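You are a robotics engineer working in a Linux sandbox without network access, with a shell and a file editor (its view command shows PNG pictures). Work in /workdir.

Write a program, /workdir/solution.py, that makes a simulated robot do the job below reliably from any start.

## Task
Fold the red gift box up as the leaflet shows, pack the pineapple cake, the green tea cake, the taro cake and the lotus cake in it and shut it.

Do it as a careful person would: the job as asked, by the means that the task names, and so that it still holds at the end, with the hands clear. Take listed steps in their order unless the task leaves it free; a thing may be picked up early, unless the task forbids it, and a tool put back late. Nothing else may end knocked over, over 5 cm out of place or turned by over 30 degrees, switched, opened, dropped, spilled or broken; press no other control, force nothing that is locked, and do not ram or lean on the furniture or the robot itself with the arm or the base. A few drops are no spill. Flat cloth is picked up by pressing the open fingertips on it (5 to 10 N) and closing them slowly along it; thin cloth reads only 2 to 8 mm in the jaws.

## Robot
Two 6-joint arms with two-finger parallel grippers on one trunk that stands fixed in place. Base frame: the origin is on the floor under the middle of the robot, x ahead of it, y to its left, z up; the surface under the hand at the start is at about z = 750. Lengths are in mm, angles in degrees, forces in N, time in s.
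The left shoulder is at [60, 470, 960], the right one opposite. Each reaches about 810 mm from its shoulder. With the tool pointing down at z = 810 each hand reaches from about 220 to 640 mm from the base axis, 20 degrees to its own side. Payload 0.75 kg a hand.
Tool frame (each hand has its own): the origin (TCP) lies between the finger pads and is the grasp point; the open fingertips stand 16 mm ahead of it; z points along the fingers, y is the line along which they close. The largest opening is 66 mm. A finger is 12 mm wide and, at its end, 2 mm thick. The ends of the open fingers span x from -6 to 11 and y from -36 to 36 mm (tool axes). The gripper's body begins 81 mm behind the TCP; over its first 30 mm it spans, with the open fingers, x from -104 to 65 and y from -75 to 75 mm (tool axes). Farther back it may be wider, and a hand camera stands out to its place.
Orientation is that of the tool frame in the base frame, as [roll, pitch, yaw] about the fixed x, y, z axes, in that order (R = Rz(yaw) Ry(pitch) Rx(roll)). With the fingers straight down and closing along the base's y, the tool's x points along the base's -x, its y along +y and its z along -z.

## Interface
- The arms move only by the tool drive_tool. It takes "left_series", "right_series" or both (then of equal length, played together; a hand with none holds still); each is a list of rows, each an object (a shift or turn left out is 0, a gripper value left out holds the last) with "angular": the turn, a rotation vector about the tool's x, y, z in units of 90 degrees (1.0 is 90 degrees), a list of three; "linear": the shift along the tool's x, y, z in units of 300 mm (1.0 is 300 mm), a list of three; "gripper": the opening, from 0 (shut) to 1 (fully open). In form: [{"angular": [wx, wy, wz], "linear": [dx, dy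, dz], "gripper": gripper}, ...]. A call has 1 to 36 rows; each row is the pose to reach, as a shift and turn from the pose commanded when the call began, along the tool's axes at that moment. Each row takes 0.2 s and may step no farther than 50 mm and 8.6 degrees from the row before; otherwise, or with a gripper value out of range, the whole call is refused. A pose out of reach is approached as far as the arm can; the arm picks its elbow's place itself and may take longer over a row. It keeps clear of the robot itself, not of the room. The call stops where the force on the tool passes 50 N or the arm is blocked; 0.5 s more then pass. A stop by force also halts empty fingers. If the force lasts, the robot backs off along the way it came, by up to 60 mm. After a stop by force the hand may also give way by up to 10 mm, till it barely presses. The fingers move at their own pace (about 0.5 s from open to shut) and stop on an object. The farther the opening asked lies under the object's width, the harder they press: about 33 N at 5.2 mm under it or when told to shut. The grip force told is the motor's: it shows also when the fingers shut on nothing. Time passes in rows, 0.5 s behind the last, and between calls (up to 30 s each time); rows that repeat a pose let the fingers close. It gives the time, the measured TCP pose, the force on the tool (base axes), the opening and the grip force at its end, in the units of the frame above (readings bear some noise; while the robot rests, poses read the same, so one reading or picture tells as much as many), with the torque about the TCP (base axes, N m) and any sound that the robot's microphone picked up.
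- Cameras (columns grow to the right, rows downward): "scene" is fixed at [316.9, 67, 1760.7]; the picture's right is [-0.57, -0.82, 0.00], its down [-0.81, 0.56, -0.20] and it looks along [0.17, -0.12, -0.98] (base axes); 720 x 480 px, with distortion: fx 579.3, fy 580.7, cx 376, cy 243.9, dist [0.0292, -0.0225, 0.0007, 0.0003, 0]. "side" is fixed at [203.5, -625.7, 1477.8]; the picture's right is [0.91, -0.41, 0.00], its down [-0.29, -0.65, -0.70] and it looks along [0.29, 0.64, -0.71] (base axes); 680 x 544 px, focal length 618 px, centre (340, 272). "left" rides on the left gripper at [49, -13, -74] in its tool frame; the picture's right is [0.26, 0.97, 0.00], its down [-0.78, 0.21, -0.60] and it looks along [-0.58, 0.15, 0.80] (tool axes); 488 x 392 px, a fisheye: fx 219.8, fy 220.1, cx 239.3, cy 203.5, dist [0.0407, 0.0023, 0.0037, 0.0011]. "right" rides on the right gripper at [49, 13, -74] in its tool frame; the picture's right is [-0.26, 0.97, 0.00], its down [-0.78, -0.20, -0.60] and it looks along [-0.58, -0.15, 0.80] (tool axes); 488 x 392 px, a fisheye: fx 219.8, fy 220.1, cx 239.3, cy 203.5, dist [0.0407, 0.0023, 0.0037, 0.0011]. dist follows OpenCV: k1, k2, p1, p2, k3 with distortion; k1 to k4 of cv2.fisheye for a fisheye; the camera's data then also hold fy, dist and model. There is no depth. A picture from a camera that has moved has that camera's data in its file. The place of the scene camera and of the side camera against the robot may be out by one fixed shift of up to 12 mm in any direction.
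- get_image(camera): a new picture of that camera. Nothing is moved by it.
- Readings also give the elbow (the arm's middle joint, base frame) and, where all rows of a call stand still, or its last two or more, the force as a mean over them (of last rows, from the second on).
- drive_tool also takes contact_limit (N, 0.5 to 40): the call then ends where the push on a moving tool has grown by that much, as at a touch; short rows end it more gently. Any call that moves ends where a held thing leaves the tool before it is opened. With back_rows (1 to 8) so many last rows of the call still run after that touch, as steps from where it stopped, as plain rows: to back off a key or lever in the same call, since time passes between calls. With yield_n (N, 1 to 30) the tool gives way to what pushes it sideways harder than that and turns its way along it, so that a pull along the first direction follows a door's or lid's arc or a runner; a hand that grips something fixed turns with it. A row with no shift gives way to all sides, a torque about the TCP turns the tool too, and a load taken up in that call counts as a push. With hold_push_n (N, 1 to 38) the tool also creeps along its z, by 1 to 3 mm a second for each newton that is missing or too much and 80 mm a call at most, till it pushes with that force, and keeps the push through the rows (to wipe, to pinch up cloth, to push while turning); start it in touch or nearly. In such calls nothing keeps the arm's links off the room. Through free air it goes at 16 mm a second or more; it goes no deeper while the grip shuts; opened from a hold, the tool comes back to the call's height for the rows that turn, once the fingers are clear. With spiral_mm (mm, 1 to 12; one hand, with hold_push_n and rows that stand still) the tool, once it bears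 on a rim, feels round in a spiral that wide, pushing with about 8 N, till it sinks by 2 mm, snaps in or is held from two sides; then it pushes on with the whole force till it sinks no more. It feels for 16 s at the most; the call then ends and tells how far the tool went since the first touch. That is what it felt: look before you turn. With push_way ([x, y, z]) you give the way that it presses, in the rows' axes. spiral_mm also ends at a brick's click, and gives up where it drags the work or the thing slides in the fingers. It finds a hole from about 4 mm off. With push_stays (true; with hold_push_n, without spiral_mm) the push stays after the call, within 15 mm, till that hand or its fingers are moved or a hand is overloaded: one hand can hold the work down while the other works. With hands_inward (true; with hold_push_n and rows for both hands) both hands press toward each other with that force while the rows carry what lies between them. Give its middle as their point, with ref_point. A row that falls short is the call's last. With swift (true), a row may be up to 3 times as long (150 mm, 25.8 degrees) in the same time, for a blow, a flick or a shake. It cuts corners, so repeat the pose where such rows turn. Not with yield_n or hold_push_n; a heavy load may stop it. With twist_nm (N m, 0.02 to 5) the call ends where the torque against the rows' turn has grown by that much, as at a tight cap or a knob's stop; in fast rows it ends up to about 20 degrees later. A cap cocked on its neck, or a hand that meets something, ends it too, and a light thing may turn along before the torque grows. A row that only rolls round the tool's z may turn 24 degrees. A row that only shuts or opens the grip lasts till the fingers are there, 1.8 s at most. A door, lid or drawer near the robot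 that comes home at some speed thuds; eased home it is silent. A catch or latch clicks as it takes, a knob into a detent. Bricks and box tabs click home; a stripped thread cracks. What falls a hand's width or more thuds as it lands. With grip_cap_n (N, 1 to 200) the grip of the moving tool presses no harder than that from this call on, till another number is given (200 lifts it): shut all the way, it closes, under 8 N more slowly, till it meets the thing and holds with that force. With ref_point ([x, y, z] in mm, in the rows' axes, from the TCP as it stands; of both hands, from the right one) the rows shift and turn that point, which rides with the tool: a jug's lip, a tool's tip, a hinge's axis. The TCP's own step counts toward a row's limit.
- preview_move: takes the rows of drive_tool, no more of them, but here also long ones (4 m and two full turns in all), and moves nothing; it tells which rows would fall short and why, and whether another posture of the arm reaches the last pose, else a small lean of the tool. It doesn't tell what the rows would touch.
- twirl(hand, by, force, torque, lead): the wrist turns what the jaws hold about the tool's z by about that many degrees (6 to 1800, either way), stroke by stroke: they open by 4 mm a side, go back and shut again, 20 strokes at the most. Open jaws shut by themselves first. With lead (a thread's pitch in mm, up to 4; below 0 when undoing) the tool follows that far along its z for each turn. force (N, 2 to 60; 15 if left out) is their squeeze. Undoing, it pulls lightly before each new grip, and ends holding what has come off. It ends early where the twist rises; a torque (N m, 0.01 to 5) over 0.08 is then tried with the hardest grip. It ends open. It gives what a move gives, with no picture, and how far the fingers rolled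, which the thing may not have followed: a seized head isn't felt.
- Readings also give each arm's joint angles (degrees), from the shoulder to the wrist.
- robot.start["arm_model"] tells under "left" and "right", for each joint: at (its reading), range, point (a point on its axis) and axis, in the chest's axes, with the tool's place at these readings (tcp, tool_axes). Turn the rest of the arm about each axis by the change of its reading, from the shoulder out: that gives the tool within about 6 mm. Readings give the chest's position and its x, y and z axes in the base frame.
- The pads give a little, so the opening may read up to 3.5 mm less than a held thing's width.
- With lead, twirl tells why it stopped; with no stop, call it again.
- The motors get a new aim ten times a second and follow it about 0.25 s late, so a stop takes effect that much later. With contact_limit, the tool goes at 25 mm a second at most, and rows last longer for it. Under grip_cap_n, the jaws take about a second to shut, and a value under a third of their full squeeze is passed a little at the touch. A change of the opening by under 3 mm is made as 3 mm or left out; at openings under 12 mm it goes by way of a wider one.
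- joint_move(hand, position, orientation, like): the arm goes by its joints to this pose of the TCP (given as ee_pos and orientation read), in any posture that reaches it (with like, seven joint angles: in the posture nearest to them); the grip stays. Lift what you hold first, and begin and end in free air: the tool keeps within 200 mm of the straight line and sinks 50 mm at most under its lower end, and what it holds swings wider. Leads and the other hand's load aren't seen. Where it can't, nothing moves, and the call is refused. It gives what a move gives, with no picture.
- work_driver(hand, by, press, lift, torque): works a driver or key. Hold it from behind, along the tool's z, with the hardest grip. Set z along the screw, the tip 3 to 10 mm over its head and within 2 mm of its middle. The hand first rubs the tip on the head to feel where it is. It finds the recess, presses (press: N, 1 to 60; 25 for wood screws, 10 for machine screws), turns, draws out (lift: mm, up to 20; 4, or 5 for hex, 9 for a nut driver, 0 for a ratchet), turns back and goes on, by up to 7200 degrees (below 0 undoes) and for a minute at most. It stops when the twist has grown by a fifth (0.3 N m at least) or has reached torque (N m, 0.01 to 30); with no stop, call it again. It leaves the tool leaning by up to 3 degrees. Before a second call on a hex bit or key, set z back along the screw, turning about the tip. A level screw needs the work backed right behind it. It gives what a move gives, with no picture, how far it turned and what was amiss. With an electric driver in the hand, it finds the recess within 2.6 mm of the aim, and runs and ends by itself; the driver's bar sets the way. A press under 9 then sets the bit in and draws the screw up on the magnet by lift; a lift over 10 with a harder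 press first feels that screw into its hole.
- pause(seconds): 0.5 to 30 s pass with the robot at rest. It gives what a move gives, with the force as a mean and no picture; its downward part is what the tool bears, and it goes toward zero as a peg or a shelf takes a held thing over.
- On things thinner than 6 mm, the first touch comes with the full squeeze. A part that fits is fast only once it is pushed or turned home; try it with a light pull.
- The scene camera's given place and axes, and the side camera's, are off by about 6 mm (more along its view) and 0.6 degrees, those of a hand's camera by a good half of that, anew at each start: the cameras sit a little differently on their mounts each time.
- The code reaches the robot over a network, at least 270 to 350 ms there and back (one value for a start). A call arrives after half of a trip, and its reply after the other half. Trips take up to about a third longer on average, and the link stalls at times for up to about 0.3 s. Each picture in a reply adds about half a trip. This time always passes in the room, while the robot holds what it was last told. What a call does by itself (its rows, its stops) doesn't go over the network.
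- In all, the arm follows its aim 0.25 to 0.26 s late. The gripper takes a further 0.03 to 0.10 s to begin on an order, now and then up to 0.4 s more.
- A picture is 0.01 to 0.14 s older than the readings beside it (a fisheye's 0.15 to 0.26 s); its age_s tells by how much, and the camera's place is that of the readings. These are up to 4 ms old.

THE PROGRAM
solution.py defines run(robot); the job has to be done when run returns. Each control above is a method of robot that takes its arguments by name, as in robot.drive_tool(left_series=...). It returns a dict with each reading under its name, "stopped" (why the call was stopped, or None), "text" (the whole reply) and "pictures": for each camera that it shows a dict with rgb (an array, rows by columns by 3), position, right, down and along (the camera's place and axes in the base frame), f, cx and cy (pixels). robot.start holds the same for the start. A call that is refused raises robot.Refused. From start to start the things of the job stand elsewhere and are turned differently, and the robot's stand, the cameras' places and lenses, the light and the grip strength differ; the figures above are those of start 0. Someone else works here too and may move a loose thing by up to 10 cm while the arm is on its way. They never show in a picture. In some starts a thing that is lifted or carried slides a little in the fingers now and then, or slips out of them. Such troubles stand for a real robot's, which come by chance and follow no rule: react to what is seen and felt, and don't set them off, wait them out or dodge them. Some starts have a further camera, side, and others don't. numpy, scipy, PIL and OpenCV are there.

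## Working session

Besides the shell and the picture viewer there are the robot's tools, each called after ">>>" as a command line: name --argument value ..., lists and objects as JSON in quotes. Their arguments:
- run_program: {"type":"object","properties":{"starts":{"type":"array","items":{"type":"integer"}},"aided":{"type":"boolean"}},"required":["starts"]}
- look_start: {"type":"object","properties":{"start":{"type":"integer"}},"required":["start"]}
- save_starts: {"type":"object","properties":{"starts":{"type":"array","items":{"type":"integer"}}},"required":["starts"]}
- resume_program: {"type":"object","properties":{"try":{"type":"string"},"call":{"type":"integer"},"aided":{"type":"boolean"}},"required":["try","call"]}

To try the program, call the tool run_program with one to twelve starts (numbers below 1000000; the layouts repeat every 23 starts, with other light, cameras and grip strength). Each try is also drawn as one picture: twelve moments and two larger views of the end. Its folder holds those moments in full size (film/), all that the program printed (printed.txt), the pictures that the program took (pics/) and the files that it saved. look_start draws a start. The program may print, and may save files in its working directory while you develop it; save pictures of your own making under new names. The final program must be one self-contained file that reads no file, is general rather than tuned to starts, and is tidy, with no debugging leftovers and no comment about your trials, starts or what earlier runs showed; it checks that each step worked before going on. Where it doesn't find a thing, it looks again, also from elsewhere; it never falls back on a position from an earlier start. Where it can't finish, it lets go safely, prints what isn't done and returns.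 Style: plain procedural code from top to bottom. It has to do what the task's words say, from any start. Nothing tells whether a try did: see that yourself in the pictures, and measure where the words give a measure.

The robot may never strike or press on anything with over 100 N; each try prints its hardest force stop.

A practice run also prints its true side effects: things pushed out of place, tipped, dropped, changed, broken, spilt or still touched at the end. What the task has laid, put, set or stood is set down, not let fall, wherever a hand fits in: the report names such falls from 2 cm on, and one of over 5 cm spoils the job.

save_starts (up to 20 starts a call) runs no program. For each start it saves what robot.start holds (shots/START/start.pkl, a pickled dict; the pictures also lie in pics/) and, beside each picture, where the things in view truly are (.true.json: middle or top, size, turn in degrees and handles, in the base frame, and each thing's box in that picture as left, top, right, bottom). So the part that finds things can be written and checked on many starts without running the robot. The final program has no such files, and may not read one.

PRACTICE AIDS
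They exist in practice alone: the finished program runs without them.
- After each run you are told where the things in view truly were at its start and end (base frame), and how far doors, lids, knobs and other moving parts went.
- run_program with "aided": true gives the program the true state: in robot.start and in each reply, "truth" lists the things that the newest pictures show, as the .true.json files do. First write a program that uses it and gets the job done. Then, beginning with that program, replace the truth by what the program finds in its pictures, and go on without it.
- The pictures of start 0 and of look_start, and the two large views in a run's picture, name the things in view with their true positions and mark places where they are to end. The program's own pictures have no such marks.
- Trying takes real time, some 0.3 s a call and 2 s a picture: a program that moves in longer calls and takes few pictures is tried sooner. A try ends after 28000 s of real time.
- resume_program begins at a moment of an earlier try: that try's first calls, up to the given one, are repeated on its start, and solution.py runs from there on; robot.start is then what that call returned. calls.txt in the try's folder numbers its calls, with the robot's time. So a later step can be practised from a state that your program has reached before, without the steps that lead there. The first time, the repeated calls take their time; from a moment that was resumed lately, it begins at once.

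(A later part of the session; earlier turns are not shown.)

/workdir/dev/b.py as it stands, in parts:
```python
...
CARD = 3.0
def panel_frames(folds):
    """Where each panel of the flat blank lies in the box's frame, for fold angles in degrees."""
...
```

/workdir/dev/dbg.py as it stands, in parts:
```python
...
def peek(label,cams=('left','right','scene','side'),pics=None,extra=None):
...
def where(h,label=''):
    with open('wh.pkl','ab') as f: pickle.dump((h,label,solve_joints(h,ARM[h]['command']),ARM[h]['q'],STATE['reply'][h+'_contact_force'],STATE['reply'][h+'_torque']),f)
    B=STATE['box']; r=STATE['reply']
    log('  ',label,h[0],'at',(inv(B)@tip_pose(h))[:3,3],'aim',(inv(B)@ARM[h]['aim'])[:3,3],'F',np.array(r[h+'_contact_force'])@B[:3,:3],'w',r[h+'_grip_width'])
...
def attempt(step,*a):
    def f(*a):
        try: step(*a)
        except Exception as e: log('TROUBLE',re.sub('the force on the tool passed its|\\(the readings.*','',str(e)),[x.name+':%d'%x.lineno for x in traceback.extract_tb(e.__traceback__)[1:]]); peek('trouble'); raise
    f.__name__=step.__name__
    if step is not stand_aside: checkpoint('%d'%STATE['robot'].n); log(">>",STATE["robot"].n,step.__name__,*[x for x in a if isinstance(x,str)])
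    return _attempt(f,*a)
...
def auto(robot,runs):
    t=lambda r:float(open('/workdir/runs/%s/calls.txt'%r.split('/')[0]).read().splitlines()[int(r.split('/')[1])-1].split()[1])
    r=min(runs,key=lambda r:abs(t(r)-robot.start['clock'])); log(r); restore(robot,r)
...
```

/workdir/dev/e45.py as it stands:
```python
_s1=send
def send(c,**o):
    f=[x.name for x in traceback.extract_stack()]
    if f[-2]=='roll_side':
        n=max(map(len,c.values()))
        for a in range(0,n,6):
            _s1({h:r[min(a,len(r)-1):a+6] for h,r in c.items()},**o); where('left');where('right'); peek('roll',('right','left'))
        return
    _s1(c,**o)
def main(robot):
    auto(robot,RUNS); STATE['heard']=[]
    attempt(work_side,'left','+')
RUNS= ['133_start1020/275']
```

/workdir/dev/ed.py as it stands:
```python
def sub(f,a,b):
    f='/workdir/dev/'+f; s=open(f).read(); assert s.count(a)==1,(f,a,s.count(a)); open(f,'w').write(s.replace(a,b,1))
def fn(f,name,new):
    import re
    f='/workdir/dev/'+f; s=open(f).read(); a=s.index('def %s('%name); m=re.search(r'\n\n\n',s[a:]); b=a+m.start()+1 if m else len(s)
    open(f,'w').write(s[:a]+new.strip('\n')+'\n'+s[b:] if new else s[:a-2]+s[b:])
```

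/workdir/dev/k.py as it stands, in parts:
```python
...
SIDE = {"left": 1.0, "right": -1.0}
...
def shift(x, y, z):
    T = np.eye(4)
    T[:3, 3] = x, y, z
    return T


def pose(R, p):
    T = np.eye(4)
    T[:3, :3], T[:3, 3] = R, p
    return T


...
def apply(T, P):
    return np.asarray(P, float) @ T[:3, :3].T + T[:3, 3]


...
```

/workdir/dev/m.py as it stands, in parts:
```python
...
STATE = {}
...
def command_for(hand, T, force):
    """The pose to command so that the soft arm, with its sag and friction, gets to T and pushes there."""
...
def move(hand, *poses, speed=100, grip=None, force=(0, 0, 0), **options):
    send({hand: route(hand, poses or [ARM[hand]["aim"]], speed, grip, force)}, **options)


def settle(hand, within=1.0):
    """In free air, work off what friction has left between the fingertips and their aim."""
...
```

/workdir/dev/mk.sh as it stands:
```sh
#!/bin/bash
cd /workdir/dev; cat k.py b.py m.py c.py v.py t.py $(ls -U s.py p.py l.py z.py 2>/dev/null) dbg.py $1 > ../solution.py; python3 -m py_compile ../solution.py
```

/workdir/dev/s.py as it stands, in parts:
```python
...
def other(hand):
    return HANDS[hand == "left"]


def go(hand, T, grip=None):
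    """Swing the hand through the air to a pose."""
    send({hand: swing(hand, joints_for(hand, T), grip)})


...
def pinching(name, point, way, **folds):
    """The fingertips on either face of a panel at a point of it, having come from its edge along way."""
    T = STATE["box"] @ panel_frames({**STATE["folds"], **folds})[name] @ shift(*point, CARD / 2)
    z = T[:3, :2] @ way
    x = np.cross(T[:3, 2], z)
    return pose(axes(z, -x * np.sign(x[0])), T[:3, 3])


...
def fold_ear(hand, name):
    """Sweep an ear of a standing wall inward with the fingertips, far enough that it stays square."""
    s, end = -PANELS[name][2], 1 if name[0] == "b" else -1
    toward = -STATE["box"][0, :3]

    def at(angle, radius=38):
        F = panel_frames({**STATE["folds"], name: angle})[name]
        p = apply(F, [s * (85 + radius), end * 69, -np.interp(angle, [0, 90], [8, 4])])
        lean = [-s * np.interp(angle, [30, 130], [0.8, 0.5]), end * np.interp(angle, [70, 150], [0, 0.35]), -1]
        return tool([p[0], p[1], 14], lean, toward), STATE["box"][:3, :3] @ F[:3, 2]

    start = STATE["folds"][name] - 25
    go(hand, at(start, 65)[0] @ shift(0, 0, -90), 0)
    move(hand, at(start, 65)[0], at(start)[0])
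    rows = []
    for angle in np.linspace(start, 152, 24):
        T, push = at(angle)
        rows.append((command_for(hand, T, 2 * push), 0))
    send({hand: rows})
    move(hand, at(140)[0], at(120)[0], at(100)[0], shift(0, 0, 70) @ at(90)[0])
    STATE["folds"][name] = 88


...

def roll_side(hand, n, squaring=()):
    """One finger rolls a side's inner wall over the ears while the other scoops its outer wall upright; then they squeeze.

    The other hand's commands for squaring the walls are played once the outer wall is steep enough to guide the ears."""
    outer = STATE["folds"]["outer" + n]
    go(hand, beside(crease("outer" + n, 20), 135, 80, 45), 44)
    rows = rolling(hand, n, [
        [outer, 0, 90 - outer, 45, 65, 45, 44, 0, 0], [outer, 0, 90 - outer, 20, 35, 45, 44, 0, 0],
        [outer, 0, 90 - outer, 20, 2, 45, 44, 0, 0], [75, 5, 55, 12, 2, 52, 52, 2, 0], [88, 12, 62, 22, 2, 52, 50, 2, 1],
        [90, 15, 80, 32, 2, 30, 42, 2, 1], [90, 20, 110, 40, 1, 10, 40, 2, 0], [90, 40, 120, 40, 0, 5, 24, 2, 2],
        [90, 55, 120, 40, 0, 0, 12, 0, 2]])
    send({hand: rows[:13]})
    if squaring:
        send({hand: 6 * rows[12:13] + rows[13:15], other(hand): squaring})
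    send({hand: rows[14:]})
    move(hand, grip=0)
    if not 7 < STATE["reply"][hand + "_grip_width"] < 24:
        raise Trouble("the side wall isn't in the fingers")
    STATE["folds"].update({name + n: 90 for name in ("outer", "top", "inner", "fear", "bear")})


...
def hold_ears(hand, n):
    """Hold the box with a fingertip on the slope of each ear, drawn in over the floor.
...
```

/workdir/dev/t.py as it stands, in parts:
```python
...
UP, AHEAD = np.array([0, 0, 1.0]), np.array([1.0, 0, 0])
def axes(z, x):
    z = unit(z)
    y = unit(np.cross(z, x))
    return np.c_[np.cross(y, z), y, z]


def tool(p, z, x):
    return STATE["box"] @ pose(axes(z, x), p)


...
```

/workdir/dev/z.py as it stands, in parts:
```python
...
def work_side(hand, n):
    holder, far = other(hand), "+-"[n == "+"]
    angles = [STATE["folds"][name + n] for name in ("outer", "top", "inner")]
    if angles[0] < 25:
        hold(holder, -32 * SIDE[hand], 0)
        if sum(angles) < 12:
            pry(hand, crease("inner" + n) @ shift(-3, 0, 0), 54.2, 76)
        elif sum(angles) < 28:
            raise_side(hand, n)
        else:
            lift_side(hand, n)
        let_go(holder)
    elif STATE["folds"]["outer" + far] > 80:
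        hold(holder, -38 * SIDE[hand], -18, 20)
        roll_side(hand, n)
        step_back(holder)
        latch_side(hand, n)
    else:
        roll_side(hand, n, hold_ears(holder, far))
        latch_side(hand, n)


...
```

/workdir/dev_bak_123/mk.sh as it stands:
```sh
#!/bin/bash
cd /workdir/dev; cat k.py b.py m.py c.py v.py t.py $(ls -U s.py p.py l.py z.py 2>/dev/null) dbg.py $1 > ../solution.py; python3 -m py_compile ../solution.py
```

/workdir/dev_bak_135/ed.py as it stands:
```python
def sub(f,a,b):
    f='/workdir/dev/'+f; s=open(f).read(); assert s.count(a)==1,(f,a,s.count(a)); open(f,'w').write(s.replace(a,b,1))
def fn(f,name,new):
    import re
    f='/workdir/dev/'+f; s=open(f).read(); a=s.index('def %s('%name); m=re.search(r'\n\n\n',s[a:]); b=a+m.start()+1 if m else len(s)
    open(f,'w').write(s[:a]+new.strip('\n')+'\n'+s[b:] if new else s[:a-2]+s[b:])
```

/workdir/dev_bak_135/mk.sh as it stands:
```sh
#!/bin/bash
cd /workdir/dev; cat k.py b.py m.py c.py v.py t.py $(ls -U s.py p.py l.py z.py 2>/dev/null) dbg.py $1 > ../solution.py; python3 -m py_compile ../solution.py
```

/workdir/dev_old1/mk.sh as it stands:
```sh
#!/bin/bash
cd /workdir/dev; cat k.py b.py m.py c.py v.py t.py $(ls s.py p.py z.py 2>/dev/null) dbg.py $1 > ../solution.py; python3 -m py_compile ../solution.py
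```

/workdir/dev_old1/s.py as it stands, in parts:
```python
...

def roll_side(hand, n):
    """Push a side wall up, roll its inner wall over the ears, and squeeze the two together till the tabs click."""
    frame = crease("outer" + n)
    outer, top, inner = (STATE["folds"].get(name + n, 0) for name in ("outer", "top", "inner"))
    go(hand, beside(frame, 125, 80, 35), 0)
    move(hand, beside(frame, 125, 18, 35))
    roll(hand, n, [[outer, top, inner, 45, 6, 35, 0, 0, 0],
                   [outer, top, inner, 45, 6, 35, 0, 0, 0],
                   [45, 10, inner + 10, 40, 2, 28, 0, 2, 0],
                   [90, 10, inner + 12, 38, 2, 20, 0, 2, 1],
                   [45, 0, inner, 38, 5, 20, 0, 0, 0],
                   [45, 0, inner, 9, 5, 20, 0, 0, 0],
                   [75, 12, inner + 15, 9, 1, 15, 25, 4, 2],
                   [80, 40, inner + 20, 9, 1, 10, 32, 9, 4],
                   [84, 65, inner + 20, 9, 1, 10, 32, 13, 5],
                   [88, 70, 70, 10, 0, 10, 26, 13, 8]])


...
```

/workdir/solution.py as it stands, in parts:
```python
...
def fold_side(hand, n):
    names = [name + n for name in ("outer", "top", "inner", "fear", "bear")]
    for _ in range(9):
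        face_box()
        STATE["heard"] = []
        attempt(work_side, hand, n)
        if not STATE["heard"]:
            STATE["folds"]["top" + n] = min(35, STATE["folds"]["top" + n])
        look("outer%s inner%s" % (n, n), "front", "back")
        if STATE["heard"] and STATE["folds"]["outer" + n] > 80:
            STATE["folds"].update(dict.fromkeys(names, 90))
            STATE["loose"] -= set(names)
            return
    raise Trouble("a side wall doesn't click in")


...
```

```bash
cd /workdir/dev && cat ../runs/136_start1020/log.txt | sed 's/aim \[[^]]*\]//' | cut -c1-200
```

```text
133_start1020/275
>> 275 work_side left +
    l at [179.   20.3  51.4]  F [2.3 3.1 1.2] w 43.7
    r at [-82.    5.9  49.5]  F [-4.8  4.2  2.9] w 62.9
#0 roll: bear-=72 fear+=80 fear-=49 inner+=12 outer+=48 top+=16 | box 380 22 750 102 t0
    l at [146.4  19.4  52.1]  F [2.9 3.1 1.3] w 43.6
    r at [-82.    5.9  49.5]  F [-5.4  4.3  3.5] w 62.9
#1 roll: bear+=85 fear+=84 outer+=74 | box 380 22 750 102 t0
    l at [139.9  20.2  52.7]  F [2.4 3.4 2.5] w 43.6
    r at [-82.    5.9  49.5]  F [-4.4  4.2  3.5] w 62.9
#2 roll: fear+=86 outer+=79 | box 380 21 750 102 t0
    l at [139.6  20.4  52.3]  F [2.  2.8 2.2] w 43.7
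    r at [-83.6   8.4  36.9]  F [-3.2  3.   8. ] w 35.0
#3 roll: bear+=89 bear-=67 fear-=42 outer+=74 | box 379 18 751 98 t1
    l at [126.6  21.7  53.4]  F [2.  2.  1.9] w 47.7
    r at [-84.7  10.8  26.7]  F [ 6.5 -5.8 -2.7] w 26.3
#4 roll: back=77 bear+=85 bear-=71 fear+=80 fear-=62 front=80 outer+=48 | box 388 -39 750 86 t0
    l at [102.2  23.1  51.2]  F [2.8 3.9 2.2] w 50.7
    r at [-84.7  10.8  26.7]  F [ 6.2 -5.9 -3.5] w 26.3
#5 roll:  | box 387 -50 750 85 t0
    l at [79.  23.6 51.7]  F [-0.3 -0.7 -3.7] w 47.6
    r at [-84.7  10.8  26.7]  F [ 5.6 -7.1 -2.4] w 26.3
#6 roll:  | box 383 -74 750 84 t0
    l at [72.9 22.  43.7]  F [4.6 3.9 1.1] w 40.6
    r at [-84.7  10.8  26.7]  F [ 6.6 -6.6 -2.6] w 26.3
#7 roll:  | box 381 -91 750 82 t0
    l at [79.  20.9 27.9]  F [4.7 4.5 1.4] w 34.2
    r at [-84.7  10.8  26.7]  F [ 5.8 -6.1 -3.5] w 26.3
#8 roll:  | box 380 -99 750 82 t0
    l at [84.2 20.  19.6]  F [4.2 4.1 1.3] w 19.2
    r at [-84.7  10.8  26.7]  F [ 5.  -5.6 -2.9] w 26.3
#9 roll:  | box 380 -99 750 82 t0
    l at [83.9 21.  17.9]  F [5.2 4.1 1.3] w 12.2
    r at [-84.7  10.8  26.7]  F [ 4.9 -5.8 -3.2] w 26.3
#10 roll:  | box 380 -99 750 82 t0
TROUBLE the side wall isn't in the fingers ['work_side:1724', 'roll_side:1135']
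#11 trouble:  | box 380 -99 750 82 t0
CHECKPOINT end call 325
```

```bash
cd /workdir/dev && python3 - <<'E'
import cv2,numpy as np
a=cv2.imread('../runs/136_start1020/pk00.png'); b=cv2.imread('../runs/135_start1020/pk00.png')
f=lambda im:cv2.resize(im[60:260,90:410],None,fx=2.5,fy=2.5,interpolation=cv2.INTER_CUBIC)
cv2.imwrite('/workdir/v/m.png',np.hstack([f(b),f(a)]))
E
```

```text
(no output)
```

View /workdir/v/m.png

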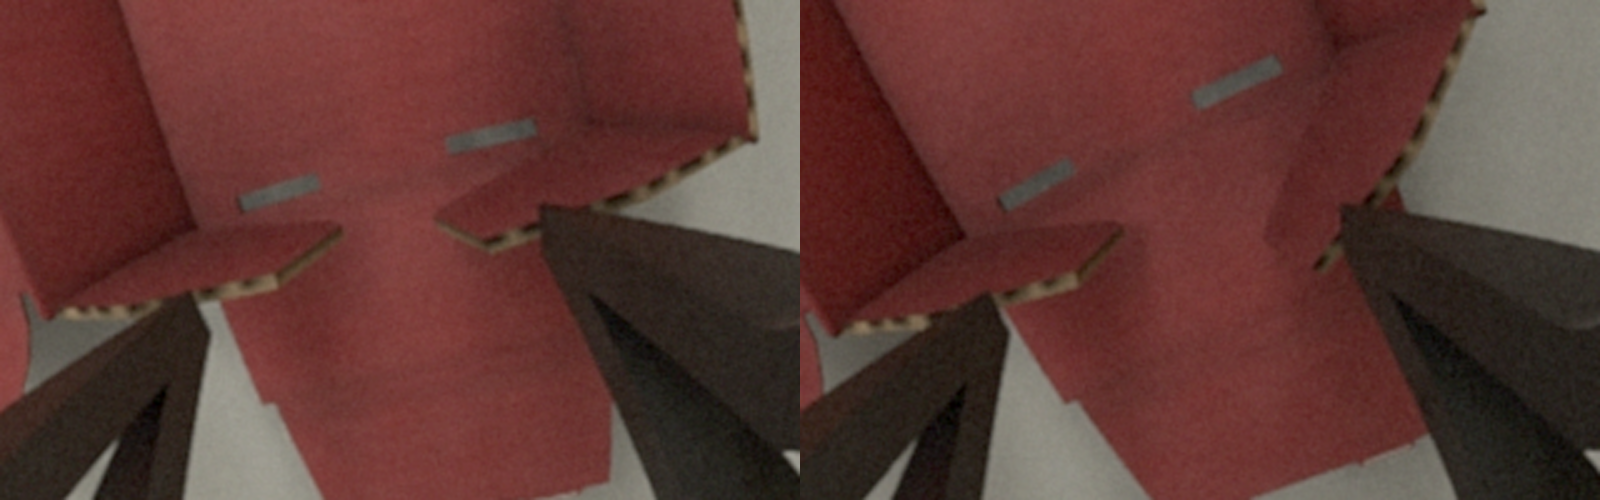

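```bash
cd /workdir/dev && python3 - <<'E'
from ed import *
fn('s.py','hold_ears','''def hold_ears(hand, n):
    """Hold the box with a fingertip on the slope of each ear; gives the commands that draw the ears' walls upright.

    The jaws close ahead of the push, as ears that are pushed along their length swing aside."""
    def at(share):
        goal = {"front": 98, "back": 96, "fear" + n: 89, "bear" + n: 89}
        frames = panel_frames({name: now + share * (goal.get(name, now) - now) for name, now in STATE["folds"].items()})
        a, b = (apply(frames[ear + n], [122 * SIDE[hand], v, CARD / 2]) for ear, v in (("fear", -96), ("bear", 96)))
        T = tool((a + b) / 2, np.cross(b - a, [1, 0, -0.18 * SIDE[hand]]), np.cross(UP, b - a) * SIDE[hand])
        return T, min(np.linalg.norm(b - a) - 4, 66)

    STATE["folds"].update({ear + n: min(STATE["folds"][ear + n] - 2, 84) for ear in ("fear", "bear")})
    T, grip = at(0)
    go(hand, shift(0, 0, 50) @ T, grip)
    move(hand, shift(0, 0, 6) @ T)
    settle(hand)
    move(hand, T, speed=20, force=-3 * UP)
    rows = [(command_for(hand, at(np.interp(k, [1, 9, 11, 12], [0, 1, 1, 0.85]))[0], -np.interp(k, [1, 8, 10], [3, 7, 13]) * UP),
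             at(np.interp(k, [-1, 7, 11, 12], [0, 1, 1, 0.85]))[1]) for k in range(13)]
    STATE["folds"].update(front=87, back=87)
    return rows
''')
E
sed -i "s/range(0,n,6)/range(0,n,13)/; s/a+6/a+13/" e45.py; ./mk.sh e45.py && echo built
```

```text
built
```

>>> resume_program --try "133_start1020" --call 275 --aided true

```text
start 1020: the program ran to its end; ended at 616 s after 34 calls; force stops 0; side effects: none; picture: runs/137_start1020/film.png
truly, at the start (base frame, mm): red gift box middle [376.0, -95.0, 750.0], turned -3.0 degrees; pineapple cake middle [340.0, 262.0, 760.0], turned 91.0 degrees; red gift box inside top [376.0, -91.0, 752.0], turned -3.0 degrees; green tea cake middle [547.0, 113.0, 760.0], turned 47.0 degrees; taro cake middle [385.0, -346.0, 760.0], turned -118.0 degrees; lotus cake middle [495.0, -254.0, 760.0], turned 103.0 degrees; red gift box lid middle [383.0, 64.0, 750.0], turned to -0.0 degrees (shut 90.0, open 0.0); red gift box left lid wing middle [287.0, 69.0, 750.0], turned to 0.0 degrees (shut 90.0, open 0.0); red gift box back wall middle [380.0, -15.0, 750.0], turned to -0.0 degrees (shut 90.0, open 0.0); red gift box tuck flap middle [386.0, 139.0, 750.0], turned to -0.0 degrees (shut 90.0, open 0.0); red gift box left back ear middle [271.0, -12.0, 750.0], turned to 0.0 degrees (shut 90.0, open 0.0); red gift box right lid wing middle [479.0, 61.0, 750.0], turned to 0.0 degrees (shut 90.0, open 0.0); red gift box right back ear middle [488.0, -21.0, 750.0], turned to 0.0 degrees (shut 90.0, open 0.0); red gift box left outer wall middle [261.0, -90.0, 750.0], turned to -0.0 degrees (shut 90.0, open 0.0); red gift box left wall top middle [231.0, -89.0, 750.0], turned to -0.0 degrees (shut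 90.0, open 0.0); red gift box left inner wall middle [202.0, -88.0, 750.0], turned to -0.0 degrees (shut 90.0, open 0.0)
truly, at the end (base frame, mm): red gift box middle [400.0, -98.0, 750.0], turned 86.0 degrees; pineapple cake middle [345.0, 337.0, 760.0], turned 91.0 degrees; red gift box inside top [396.0, -98.0, 752.0], turned 86.0 degrees; green tea cake middle [463.0, 338.0, 760.0], turned 46.0 degrees; taro cake middle [385.0, -346.0, 760.0], turned -118.0 degrees; lotus cake middle [349.0, -475.0, 760.0], turned 103.0 degrees; red gift box left inner wall middle [389.0, -272.0, 750.0], turned to -0.4 degrees (shut 90.0, open 0.0); red gift box left lid wing middle [280.0, -187.0, 828.0], turned to 1.1 degrees (shut 90.0, open 0.0); red gift box left wall top middle [391.0, -243.0, 750.0], turned to -0.2 degrees (shut 90.0, open 0.0); red gift box left front ear middle [432.0, -192.0, 780.0], turned to 73.9 degrees (shut 90.0, open 0.0); red gift box left back ear middle [356.0, -184.0, 780.0], turned to 82.1 degrees (shut 90.0, open 0.0); red gift box left outer wall middle [392.0, -213.0, 750.0], turned to 0.3 degrees (shut 90.0, open 0.0); red gift box lid middle [287.0, -91.0, 827.0], turned to -45.5 degrees (shut 90.0, open 0.0); red gift box front wall middle [460.0, -102.0, 775.0], turned to 75.4 degrees (shut 90.0, open 0.0); red gift box tuck flap middle [221.0, -87.0, 864.0], turned to -1.2 degrees (shut 90.0, open 0.0); red gift box back wall middle [339.0, -95.0, 776.0], turned to 75.1 degrees (shut 90.0, open 0.0)
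truly, parts that move: red gift box lid turns from 90 (shut) to 0 (open) degrees: -0 at the start, -45.5 to -0 on the way, -45.5 at the end; red gift box left lid wing turns from 90 (shut) to 0 (open) degrees: 0 at the start, 0 to 1.1 on the way, 1.1 at the end; red gift box back wall turns from 90 (shut) to 0 (open) degrees: -0 at the start, -0 to 76.6 on the way, 75.1 at the end; red gift box tuck flap turns from 90 (shut) to 0 (open) degrees: -0 at the start, -1.2 to -0 on the way, -1.2 at the end; red gift box left back ear turns from 90 (shut) to 0 (open) degrees: 0 at the start, 0 to 82.9 on the way, 82.1 at the end; red gift box right lid wing turns from 90 (shut) to 0 (open) degrees: 0 at the start, 0 to 1.1 on the way, 1.1 at the end; red gift box right back ear turns from 90 (shut) to 0 (open) degrees: 0 at the start, 0 to 84.8 on the way, 84.7 at the end; red gift box left outer wall turns from 90 (shut) to 0 (open) degrees: -0 at the start, -0 to 0.4 on the way, 0.3 at the end
```

```bash
cd /workdir/dev && cat ../runs/137_start1020/log.txt | sed 's/aim \[[^]]*\]//' | cut -c1-200
```

```text
133_start1020/275
>> 275 work_side left +
    l at [139.3  19.8  52.9]  F [1.8 3.  2.2] w 43.7
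    r at [-90.6   0.7  53.2]  F [-2.1  1.8  4.9] w 62.8
#0 roll: bear+=85 bear-=80 fear+=80 fear-=74 inner+=12 outer+=59 top+=17 | box 410 3 750 91 t0
    l at [125.   20.9  54.3]  F [1.4 2.3 2.5] w 46.7
    r at [-93.2   7.1  26. ]  F [ 6.2 -6.1 -3.1] w 26.3
#1 roll: back=77 bear-=82 outer+=51 | box 406 -22 750 89 t0
    l at [77.  23.6 51.6]  F [ 0.6  0.4 -3.1] w 47.8
    r at [-93.2   7.1  26. ]  F [ 7.1 -6.5 -3.7] w 26.3
#2 roll: front=75 outer+=48 | box 401 -77 750 87 t0
    l at [81.3 19.7 23.6]  F [3.6 4.3 1.6] w 29.4
    r at [-93.2   7.1  26. ]  F [ 5.  -6.3 -3.2] w 26.3
#3 roll:  | box 400 -98 750 86 t0
    l at [83.9 21.3 18.2]  F [4.4 4.3 1.2] w 11.4
    r at [-93.2   7.1  26. ]  F [ 6.1 -5.5 -2.1] w 26.3
#4 roll:  | box 400 -98 750 86 t0
TROUBLE the side wall isn't in the fingers ['work_side:1723', 'roll_side:1135']
#5 trouble:  | box 400 -98 750 86 t0
CHECKPOINT end call 309
```

```bash
cd /workdir/dev && python3 - <<'E'
from ed import *
fn('s.py','hold_ears','''def hold_ears(hand, n):
    """Press a fingertip on the slope of each ear, which draws the ears' walls upright and holds the box."""
    def at(share, angle):
        goal = {"front": angle + 1, "back": angle - 1, "fear" + n: 93, "bear" + n: 93}
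        frames = panel_frames({name: now + share * (goal.get(name, now) - now) for name, now in STATE["folds"].items()})
        a, b = (apply(frames[ear + n], [122 * SIDE[hand], v, CARD / 2]) for ear, v in (("fear", -96), ("bear", 96)))
        T = tool((a + b) / 2, np.cross(b - a, [1, 0, -0.18 * SIDE[hand]]), np.cross(UP, b - a) * SIDE[hand])
        return T, min(np.linalg.norm(b - a) - 4, 66)

    STATE["folds"].update({ear + n: min(STATE["folds"][ear + n] - 2, 82) for ear in ("fear", "bear")})
    T, grip = at(0, 90)
    go(hand, shift(0, 0, 50) @ T, grip)
    move(hand, shift(0, 0, 6) @ T)
    settle(hand)
    move(hand, T, speed=20, force=-8 * UP)
    stops = [at(share, 97) for share in np.r_[np.linspace(0, 1, 9), 1, 1]] + [at(1, 93)]
    send({hand: [(command_for(hand, T, -14 * UP), grip) for T, grip in stops]})
    STATE["folds"].update(front=87, back=87)


def square_walls(hand, n):
    """One hand holds its side upright, which steadies the box and guides the ears there, while the other takes hold of the far ears."""
    def at(outer):
        return pinching("outer" + n, (131 * SIDE[hand], 0), (-SIDE[hand], 0), **{"outer" + n: outer})

    arc = [at(outer) for outer in np.linspace(STATE["folds"]["outer" + n] + 6, 90, 6)]
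    tips = at(STATE["folds"]["outer" + n])[:3, 3]
    edge = pinching("inner" + n, (199 * SIDE[hand], 0), (-SIDE[hand], 0))[:3, 3]
    T = pose(axes(tips - edge, -AHEAD), tips)
    go(hand, T @ shift(0, 0, -100), 50)
    move(hand, T)
    move(hand, grip=0)
    move(hand, *arc[3:], speed=50, force=-5 * UP)
    hold_ears(other(hand), "+-"[n == "+"])
    move(hand, *arc[:2:-1], T, speed=50)
    move(hand, grip=50)
    move(hand, T @ shift(0, 0, -85))
''')
sub('s.py','''def roll_side(hand, n, squaring=()):
    """One finger rolls a side's inner wall over the ears while the other scoops its outer wall upright; then they squeeze.

    The other hand's commands for squaring the walls are played once the outer wall is steep enough to guide the ears."""''','''def roll_side(hand, n):
    """One finger rolls a side's inner wall over the ears while the other scoops its outer wall upright; then they squeeze."""''')
sub('s.py','''    send({hand: rows[:13]})
    if squaring:
        send({hand: 6 * rows[12:13] + rows[13:15], other(hand): squaring})
    send({hand: rows[14:]})
''','''    send({hand: rows})
''')
sub('z.py','''        roll_side(hand, n, hold_ears(holder, far))
''','''        square_walls(hand, n)
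        roll_side(hand, n)
''')
E
cat > e45.py <<'E'
_s1=send
def send(c,**o):
    f=[x.name for x in traceback.extract_stack()]
    if f[-2]=='roll_side':
        n=max(map(len,c.values()))
        for a in range(0,n,12):
            _s1({h:r[min(a,len(r)-1):a+12] for h,r in c.items()},**o); where('left');where('right'); peek('roll',('right','left'))
        return
    _s1(c,**o)
    if f[-2]=='hold_ears' or f[-3]=='square_walls' and f[-2]=='move': where('left');where('right'); peek('sq',('right','left'))
def main(robot):
    auto(robot,RUNS); STATE['heard']=[]
    attempt(work_side,'left','+')
RUNS= ['133_start1020/275']
E
./mk.sh e45.py && echo built
```

```text
built
```

>>> resume_program --try "133_start1020" --call 275 --aided true

```text
start 1020: the program ran to its end; ended at 700 s after 79 calls; force stops 0; side effects: none; picture: runs/138_start1020/film.png
truly, at the start (base frame, mm): red gift box middle [376.0, -95.0, 750.0], turned -3.0 degrees; pineapple cake middle [340.0, 262.0, 760.0], turned 91.0 degrees; red gift box inside top [376.0, -91.0, 752.0], turned -3.0 degrees; green tea cake middle [547.0, 113.0, 760.0], turned 47.0 degrees; taro cake middle [385.0, -346.0, 760.0], turned -118.0 degrees; lotus cake middle [495.0, -254.0, 760.0], turned 103.0 degrees; red gift box lid middle [383.0, 64.0, 750.0], turned to -0.0 degrees (shut 90.0, open 0.0); red gift box left lid wing middle [287.0, 69.0, 750.0], turned to 0.0 degrees (shut 90.0, open 0.0); red gift box back wall middle [380.0, -15.0, 750.0], turned to -0.0 degrees (shut 90.0, open 0.0); red gift box tuck flap middle [386.0, 139.0, 750.0], turned to -0.0 degrees (shut 90.0, open 0.0); red gift box left back ear middle [271.0, -12.0, 750.0], turned to 0.0 degrees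 (shut 90.0, open 0.0); red gift box right lid wing middle [479.0, 61.0, 750.0], turned to 0.0 degrees (shut 90.0, open 0.0); red gift box right back ear middle [488.0, -21.0, 750.0], turned to 0.0 degrees (shut 90.0, open 0.0); red gift box left outer wall middle [261.0, -90.0, 750.0], turned to -0.0 degrees (shut 90.0, open 0.0); red gift box left wall top middle [231.0, -89.0, 750.0], turned to -0.0 degrees (shut 90.0, open 0.0); red gift box left inner wall middle [202.0, -88.0, 750.0], turned to -0.0 degrees (shut 90.0, open 0.0)
truly, at the end (base frame, mm): red gift box middle [398.0, 0.0, 750.0], turned 90.0 degrees; pineapple cake middle [345.0, 337.0, 760.0], turned 91.0 degrees; red gift box inside top [394.0, 0.0, 752.0], turned 90.0 degrees; green tea cake middle [463.0, 338.0, 760.0], turned 46.0 degrees; taro cake middle [385.0, -346.0, 760.0], turned -118.0 degrees; lotus cake middle [349.0, -475.0, 760.0], turned 103.0 degrees; red gift box right wall top middle [398.0, 85.0, 804.0], turned to 76.7 degrees (shut 90.0, open 0.0); red gift box right inner wall middle [398.0, 82.0, 779.0], turned to 102.4 degrees (shut 90.0, open 0.0); red gift box right outer wall middle [398.0, 89.0, 777.0], turned to 89.6 degrees (shut 90.0, open 0.0); red gift box right back ear middle [368.0, 85.0, 775.0], turned to 89.5 degrees (shut 90.0, open 0.0); red gift box right front ear middle [429.0, 85.0, 776.0], turned to 89.5 degrees (shut 90.0, open 0.0); red gift box right lid wing middle [307.0, 97.0, 840.0], turned to 1.1 degrees (shut 90.0, open 0.0); red gift box lid middle [307.0, 1.0, 839.0], turned to -47.4 degrees (shut 90.0, open 0.0); red gift box back wall middle [344.0, 0.0, 777.0], turned to 91.0 degrees (shut 90.0, open 0.0); red gift box front wall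 middle [452.0, 0.0, 776.0], turned to 89.4 degrees (shut 90.0, open 0.0); red gift box tuck flap middle [252.0, 1.0, 891.0], turned to -1.2 degrees (shut 90.0, open 0.0)
truly, parts that move: red gift box lid turns from 90 (shut) to 0 (open) degrees: -0 at the start, -47.4 to -0 on the way, -47.4 at the end; red gift box left lid wing turns from 90 (shut) to 0 (open) degrees: 0 at the start, 0 to 1.1 on the way, 1.1 at the end; red gift box back wall turns from 90 (shut) to 0 (open) degrees: -0 at the start, -0 to 92.3 on the way, 91 at the end; red gift box tuck flap turns from 90 (shut) to 0 (open) degrees: -0 at the start, -1.2 to -0 on the way, -1.2 at the end; red gift box left back ear turns from 90 (shut) to 0 (open) degrees: 0 at the start, 0 to 83.2 on the way, 79.2 at the end; red gift box right lid wing turns from 90 (shut) to 0 (open) degrees: 0 at the start, 0 to 1.1 on the way, 1.1 at the end; red gift box right back ear turns from 90 (shut) to 0 (open) degrees: 0 at the start, 0 to 90 on the way, 89.5 at the end; red gift box left outer wall turns from 90 (shut) to 0 (open) degrees: -0 at the start, -0 to 1.1 on the way, 1 at the end
```

```bash
cd /workdir/dev && cat ../runs/138_start1020/log.txt | sed 's/aim \[[^]]*\]//' | cut -c1-200
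```

```text
133_start1020/275
>> 275 work_side left +
    l at [115.2   0.1  34.8]  F [3.7 3.8 1.8] w 49.7
    r at [-166.2   23.5  196.8]  F [ 1.8 -5.2 -3.1] w 66.0
#0 sq: back=69 bear+=85 fear+=80 front=72 inner+=12 lid=-44 outer+=48 top+=16 | box 410 0 750 90 t0
    l at [109.4  -2.1  39.2]  F [ 0.5 -0.6  7.8] w 3.6
    r at [-166.2   23.5  196.8]  F [ 2.8 -5.4 -3.3] w 66.0
#1 sq: inner+=6 outer+=57 | box 412 -4 750 90 t0
    l at [87.9 -1.1 46.9]  F [3.6 3.2 7. ] w 2.3
    r at [-166.2   23.5  196.8]  F [ 1.1 -4.9 -2.8] w 66.0
#2 sq: bear+=88 fear+=88 inner+=3 outer+=87 top+=7 | box 411 -3 750 90 t0
    l at [89.5 -2.7 46.5]  F [4.8 3.  9.6] w 2.2
    r at [-87.7  -2.   42.4]  F [ 1.5 -5.7 10.4] w 24.3
#3 sq: bear-=82 fear-=81 outer+=90 top+=5 | box 413 1 750 90 t0
    l at [111.   -1.3  43.5]  F [-4.  -4.4  4.4] w 2.3
    r at [-87.7  -0.8  42. ]  F [ 2.  -4.3  7.1] w 25.0
#4 sq: bear-=76 fear-=75 outer+=68 top+=7 | box 412 6 750 90 t0
    l at [114.1  -3.9  43.5]  F [-1.6 -1.8 -0.7] w 50.2
    r at [-87.    1.   41.5]  F [ 1.5 -2.6  4.9] w 25.4
#5 sq: bear-=71 fear+=86 fear-=71 inner+=9 outer+=48 top+=12 | box 408 9 750 91 t0
    l at [143.    1.5 114.3]  F [-0.4 -1.  -3.6] w 50.2
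    r at [-87.    1.1  41.4]  F [ 2.  -2.7  4.8] w 25.4
#6 sq:  | box 408 10 750 91 t0
    l at [147.3  19.6  51.5]  F [3.  3.6 3. ] w 44.1
    r at [-87.1   1.2  41.3]  F [ 1.4 -2.3  5.2] w 25.4
#7 roll: outer+=59 top+=14 | box 408 10 750 91 t0
    l at [87.  17.7 51.3]  F [5.6 2.6 4.3] w 51.0
    r at [-88.9  -0.2  41.1]  F [ 0.9 -2.9  8.3] w 24.4
#8 roll: bear+=90 bear-=73 fear+=90 fear-=73 inner+=23 outer+=90 top+=38 | box 410 6 750 91 t0
    l at [76.  18.2 34.8]  F [3.6 3.7 4.1] w 39.3
    r at [-88.5  -0.2  41.6]  F [ 0.9 -2.1  9.8] w 25.2
#9 roll: back=92 inner+=51 top+=73 | box 410 6 750 91 t0
   ! 314 stopped in row 12 (left hand): the held thing left the tool; the commanded pose is now the measured one
    l at [87.  16.3 19.9]  F [6.3 2.2 7.1] w 12.2
    r at [-87.9  -0.7  41.6]  F [ 1.  -1.9 10.6] w 24.4
#10 roll: bear-=78 fear-=77 inner+=105 top+=71 | box 411 4 750 91 t0
>> w 8.5
   ! 334 heard: click, click
CHECKPOINT end call 354
```

```bash
cd /workdir/dev && python3 - <<'E'
from ed import *
sub('s.py','''    stops = [at(share, 97) for share in np.r_[np.linspace(0, 1, 9), 1, 1]] + [at(1, 93)]
    send({hand: [(command_for(hand, T, -14 * UP), grip) for T, grip in stops]})
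''','''    push = -2.5 * SIDE[hand] * STATE["box"][:3, 0] - 14 * UP
    send({hand: [(command_for(hand, T, push), grip) for T, grip in map(at, np.r_[np.linspace(0, 1, 9), 1, 1])]})
''')
sub('s.py','''    def at(share, angle):
        goal = {"front": angle + 1, "back": angle - 1, "fear" + n: 93, "bear" + n: 93}''','''    def at(share):
        goal = {"front": 97, "back": 95, "fear" + n: 93, "bear" + n: 93}''')
sub('s.py','at(0, 90)','at(0)')
fn('s.py','square_walls','''def square_walls(hand, n):
    """One hand holds its side upright, which steadies the box and guides the ears there, while the other takes hold of the far ears."""
    def at(outer):
        return pinching("outer" + n, (131 * SIDE[hand], 0), (-SIDE[hand], 0), **{"outer" + n: outer})

    tips = at(STATE["folds"]["outer" + n])[:3, 3]
    edge = pinching("inner" + n, (199 * SIDE[hand], 0), (-SIDE[hand], 0))[:3, 3]
    T = pose(axes(tips - edge, -AHEAD), tips)
    go(hand, T @ shift(0, 0, -100), 50)
    move(hand, T)
    move(hand, grip=0)
    move(hand, at(70), at(80), at(90), speed=50, force=-5 * UP)
    hold_ears(other(hand), "+-"[n == "+"])
    move(hand, grip=44)
    move(hand, at(75) @ shift(0, 0, -20), T @ shift(0, 0, -85))
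''')
E
sed -i "s/^RUNS=.*/RUNS=['133_start1020\/275','116_start1003\/275']/" e45.py
./mk.sh e45.py && echo built
```

```text
built
```

>>> resume_program --try "116_start1003" --call 275 --aided true

```text
start 1003: the program ran to its end; ended at 711 s after 82 calls; force stops 0; side effects: none; picture: runs/139_start1003/film.png
truly, at the start (base frame, mm): red gift box middle [379.0, -52.0, 752.0], turned -49.0 degrees; pineapple cake middle [355.0, 192.0, 761.0], turned 87.0 degrees; red gift box inside top [382.0, -49.0, 753.0], turned -49.0 degrees; green tea cake middle [555.0, 318.0, 761.0], turned -67.0 degrees; taro cake middle [440.0, -352.0, 761.0], turned -4.0 degrees; lotus cake middle [358.0, -408.0, 761.0], turned 105.0 degrees; red gift box right front ear middle [390.0, -185.0, 752.0], turned to -0.0 degrees (shut 90.0, open 0.0); red gift box front wall middle [318.0, -104.0, 752.0], turned to 0.0 degrees (shut 90.0, open 0.0); red gift box right outer wall middle [454.0, -139.0, 752.0], turned to -0.0 degrees (shut 90.0, open 0.0); red gift box right wall top middle [474.0, -162.0, 752.0], turned to 0.0 degrees (shut 90.0, open 0.0); red gift box right inner wall middle [493.0, -184.0, 752.0], turned to 0.0 degrees (shut 90.0, open 0.0); red gift box right back ear middle [510.0, -82.0, 752.0], turned to 0.0 degrees (shut 90.0, open 0.0); red gift box left inner wall middle [266.0, 81.0, 752.0], turned to 0.0 degrees (shut 90.0, open 0.0); red gift box left wall top middle [285.0, 59.0, 752.0], turned to 0.0 degrees (shut 90.0, open 0.0); red gift box left front ear middle [249.0, -21.0, 752.0], turned to -0.0 degrees (shut 90.0, open 0.0); red gift box left outer wall middle [305.0, 36.0, 752.0], turned to -0.0 degrees (shut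 90.0, open 0.0)
truly, at the end (base frame, mm): red gift box middle [399.0, 2.0, 752.0], turned 89.0 degrees; pineapple cake middle [338.0, 339.0, 761.0], turned 87.0 degrees; red gift box inside top [395.0, 2.0, 753.0], turned 89.0 degrees; green tea cake middle [555.0, 318.0, 761.0], turned -67.0 degrees; taro cake middle [440.0, -352.0, 761.0], turned -4.0 degrees; lotus cake middle [358.0, -408.0, 761.0], turned 105.0 degrees; red gift box right inner wall middle [401.0, 97.0, 807.0], turned to 71.7 degrees (shut 90.0, open 0.0); red gift box right wall top middle [401.0, 123.0, 797.0], turned to 40.7 degrees (shut 90.0, open 0.0); red gift box right back ear middle [364.0, 90.0, 782.0], turned to 84.0 degrees (shut 90.0, open 0.0); red gift box right outer wall middle [401.0, 107.0, 773.0], turned to 52.1 degrees (shut 90.0, open 0.0); red gift box right front ear middle [437.0, 91.0, 781.0], turned to 77.9 degrees (shut 90.0, open 0.0); red gift box right lid wing middle [288.0, 100.0, 830.0], turned to 1.0 degrees (shut 90.0, open 0.0); red gift box back wall middle [339.0, 3.0, 778.0], turned to 76.3 degrees (shut 90.0, open 0.0); red gift box lid middle [287.0, 4.0, 829.0], turned to -46.7 degrees (shut 90.0, open 0.0); red gift box front wall middle [459.0, 1.0, 778.0], turned to 78.5 degrees (shut 90.0, open 0.0); red gift box tuck flap middle [222.0, 5.0, 866.0], turned to -1.4 degrees (shut 90.0, open 0.0)
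truly, parts that move: red gift box right front ear turns from 90 (shut) to 0 (open) degrees: -0 at the start, -40.6 to 151.5 on the way, 77.9 at the end; red gift box front wall turns from 90 (shut) to 0 (open) degrees: 0 at the start, 0 to 150.8 on the way, 78.5 at the end; red gift box right outer wall turns from 90 (shut) to 0 (open) degrees: -0 at the start, -0 to 90.6 on the way, 52.1 at the end; red gift box right wall top turns from 90 (shut) to 0 (open) degrees: 0 at the start, -2.8 to 71.2 on the way, 40.7 at the end; red gift box right inner wall turns from 90 (shut) to 0 (open) degrees: 0 at the start, 0 to 125.7 on the way, 71.7 at the end; red gift box right back ear turns from 90 (shut) to 0 (open) degrees: 0 at the start, -71.1 to 168.1 on the way, 84 at the end; red gift box left inner wall turns from 90 (shut) to 0 (open) degrees: 0 at the start, 0 to 0 on the way, -0 at the end; red gift box left wall top turns from 90 (shut) to 0 (open) degrees: 0 at the start, 0 to 0 on the way, -0 at the end
```

```bash
cd /workdir/dev && cat ../runs/139_start1003/log.txt | sed 's/aim \[[^]]*\]//' | cut -c1-200
```

```text
116_start1003/275
>> 275 work_side left +
    l at [119.   -0.7  32.3]  F [1.9 3.5 2.8] w 50.1
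    r at [-159.9   21.2  191.2]  F [ 1.7 -4.2 -2.8] w 65.7
#0 sq: back=70 bear+=87 fear+=77 front=70 inner+=28 lid=-45 outer+=44 | box 400 2 752 89 t0
    l at [114.4  -3.   35.3]  F [2.2 2.9 6.8] w 4.2
    r at [-159.9   21.2  191.2]  F [ 2.2 -4.1 -2.5] w 65.7
#1 sq: inner+=20 outer+=51 top+=5 | box 403 -1 752 90 t0
    l at [88.2 -2.3 45.8]  F [5.3 2.6 6.1] w 2.1
    r at [-159.9   21.2  191.2]  F [ 1.2 -4.9 -3.1] w 65.7
#2 sq: bear+=89 fear+=89 inner+=11 outer+=88 top+=-2 | box 403 1 752 90 t0
    l at [89.  -2.7 45.5]  F [5.2 2.6 7.1] w 2.1
    r at [-83.9  -1.7  42. ]  F [-7.6  5.1 17.4] w 21.0
#3 sq: bear-=89 fear-=87 outer+=90 | box 403 3 752 90 t0
    l at [90.1 -1.5 41.3]  F [0.1 0.1 0.4] w 44.7
    r at [-83.3  -1.8  41.8]  F [-4.1  3.1 17.7] w 21.0
#4 sq: fear+=87 inner+=21 outer+=68 outer-=2 | box 403 4 752 90 t0
    l at [152.1   0.9 109.9]  F [-3.4 -5.3 -2.6] w 44.4
    r at [-83.1  -1.8  41.8]  F [-4.1  2.8 17.5] w 21.0
#5 sq: back=93 front=88 | box 403 4 752 90 t0
    l at [150.8  18.2  47.7]  F [2.5 3.4 2.4] w 44.4
    r at [-82.9  -1.9  41.7]  F [-3.9  1.9 15.1] w 21.0
#6 roll: fear+=85 inner+=24 outer+=52 | box 403 4 752 90 t0
    l at [85.8 19.4 51.8]  F [4.5 3.4 3.9] w 50.4
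    r at [-82.9  -1.9  41.7]  F [-4.4  2.9 16.2] w 21.0
#7 roll: inner+=55 outer+=90 top+=9 | box 403 4 752 90 t0
    l at [73.3 19.5 32.3]  F [4.1 3.7 2.5] w 39.0
    r at [-81.9  -1.9  42.3]  F [-2.9  1.2 17.8] w 21.3
#8 roll: inner+=117 top+=12 | box 403 4 752 90 t0
    l at [86.  18.7 19.9]  F [6.9 4.8 4.4] w 11.7
    r at [-81.1  -1.9  42.3]  F [-2.9  2.6 17.4] w 21.3
#9 roll: bear-=90 inner+=124 top+=48 | box 403 5 752 90 t0
>> w 8.1
CHECKPOINT end call 357
```

```bash
cd /workdir/dev && cat > e46.py <<'E'
_ts=tip_side
def tip_side(h,n,g,a,p):
    _ts(h,n,g,a,p)
    if a in(14,13,23): where(h,'tip %d'%a); peek('tip',('left','right'))
_s1=send
def send(c,**o):
    _s1(c,**o)
    f=traceback.extract_stack()[-2].name
    if f=='roll_side': where('left');where('right'); peek('roll',('left','right'))
    if o.get('grip_cap_n') in (14,10,6,4): where('left');where('right'); peek('press',('left','right'))
def main(robot):
    auto(robot,RUNS)
    attempt(fold_side,'left','+')
RUNS= ['116_start1003/275']
E
./mk.sh e46.py && sed -i 's/for _ in range(9):/for _ in range(2):/' ../solution.py && echo built
```

```text
built
```

>>> resume_program --try "116_start1003" --call 275 --aided true

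```text
start 1003: the program ran to its end; ended at 765 s after 118 calls; force stops 0; side effects: none; picture: runs/140_start1003/film.png
truly, at the start (base frame, mm): red gift box middle [379.0, -52.0, 752.0], turned -49.0 degrees; pineapple cake middle [355.0, 192.0, 761.0], turned 87.0 degrees; red gift box inside top [382.0, -49.0, 753.0], turned -49.0 degrees; green tea cake middle [555.0, 318.0, 761.0], turned -67.0 degrees; taro cake middle [440.0, -352.0, 761.0], turned -4.0 degrees; lotus cake middle [358.0, -408.0, 761.0], turned 105.0 degrees; red gift box right front ear middle [390.0, -185.0, 752.0], turned to -0.0 degrees (shut 90.0, open 0.0); red gift box front wall middle [318.0, -104.0, 752.0], turned to 0.0 degrees (shut 90.0, open 0.0); red gift box right outer wall middle [454.0, -139.0, 752.0], turned to -0.0 degrees (shut 90.0, open 0.0); red gift box right wall top middle [474.0, -162.0, 752.0], turned to 0.0 degrees (shut 90.0, open 0.0); red gift box right inner wall middle [493.0, -184.0, 752.0], turned to 0.0 degrees (shut 90.0, open 0.0); red gift box right back ear middle [510.0, -82.0, 752.0], turned to 0.0 degrees (shut 90.0, open 0.0); red gift box left inner wall middle [266.0, 81.0, 752.0], turned to 0.0 degrees (shut 90.0, open 0.0); red gift box left wall top middle [285.0, 59.0, 752.0], turned to 0.0 degrees (shut 90.0, open 0.0); red gift box left front ear middle [249.0, -21.0, 752.0], turned to -0.0 degrees (shut 90.0, open 0.0); red gift box left outer wall middle [305.0, 36.0, 752.0], turned to -0.0 degrees (shut 90.0, open 0.0)
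truly, at the end (base frame, mm): red gift box middle [400.0, 2.0, 752.0], turned 90.0 degrees; pineapple cake middle [338.0, 339.0, 761.0], turned 87.0 degrees; red gift box inside top [396.0, 2.0, 753.0], turned 90.0 degrees; green tea cake middle [555.0, 318.0, 761.0], turned -67.0 degrees; taro cake middle [440.0, -352.0, 761.0], turned -4.0 degrees; lotus cake middle [358.0, -408.0, 761.0], turned 105.0 degrees; red gift box left inner wall middle [398.0, -173.0, 753.0], turned to -0.0 degrees (shut 90.0, open 0.0); red gift box right wall top middle [401.0, 122.0, 797.0], turned to 41.0 degrees (shut 90.0, open 0.0); red gift box right inner wall middle [400.0, 97.0, 807.0], turned to 71.9 degrees (shut 90.0, open 0.0); red gift box left wall top middle [398.0, -143.0, 753.0], turned to 0.0 degrees (shut 90.0, open 0.0); red gift box right lid wing middle [288.0, 99.0, 830.0], turned to 1.0 degrees (shut 90.0, open 0.0); red gift box left lid wing middle [286.0, -94.0, 830.0], turned to 1.0 degrees (shut 90.0, open 0.0); red gift box right outer wall middle [400.0, 106.0, 773.0], turned to 52.1 degrees (shut 90.0, open 0.0); red gift box right front ear middle [437.0, 91.0, 781.0], turned to 77.9 degrees (shut 90.0, open 0.0); red gift box left front ear middle [435.0, -88.0, 781.0], turned to 80.1 degrees (shut 90.0, open 0.0); red gift box right back ear middle [363.0, 89.0, 782.0], turned to 83.9 degrees (shut 90.0, open 0.0)
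truly, parts that move: red gift box right front ear turns from 90 (shut) to 0 (open) degrees: -0 at the start, -0 to 90 on the way, 77.9 at the end; red gift box front wall turns from 90 (shut) to 0 (open) degrees: 0 at the start, 0 to 89.6 on the way, 78.6 at the end; red gift box right outer wall turns from 90 (shut) to 0 (open) degrees: -0 at the start, -0 to 90.5 on the way, 52.1 at the end; red gift box right wall top turns from 90 (shut) to 0 (open) degrees: 0 at the start, -3 to 71.3 on the way, 41 at the end; red gift box right inner wall turns from 90 (shut) to 0 (open) degrees: 0 at the start, 0 to 123.4 on the way, 71.9 at the end; red gift box right back ear turns from 90 (shut) to 0 (open) degrees: 0 at the start, 0 to 90 on the way, 83.9 at the end; red gift box left inner wall turns from 90 (shut) to 0 (open) degrees: 0 at the start, 0 to 0 on the way, -0 at the end; red gift box left wall top turns from 90 (shut) to 0 (open) degrees: 0 at the start, 0 to 0 on the way, 0 at the end
```

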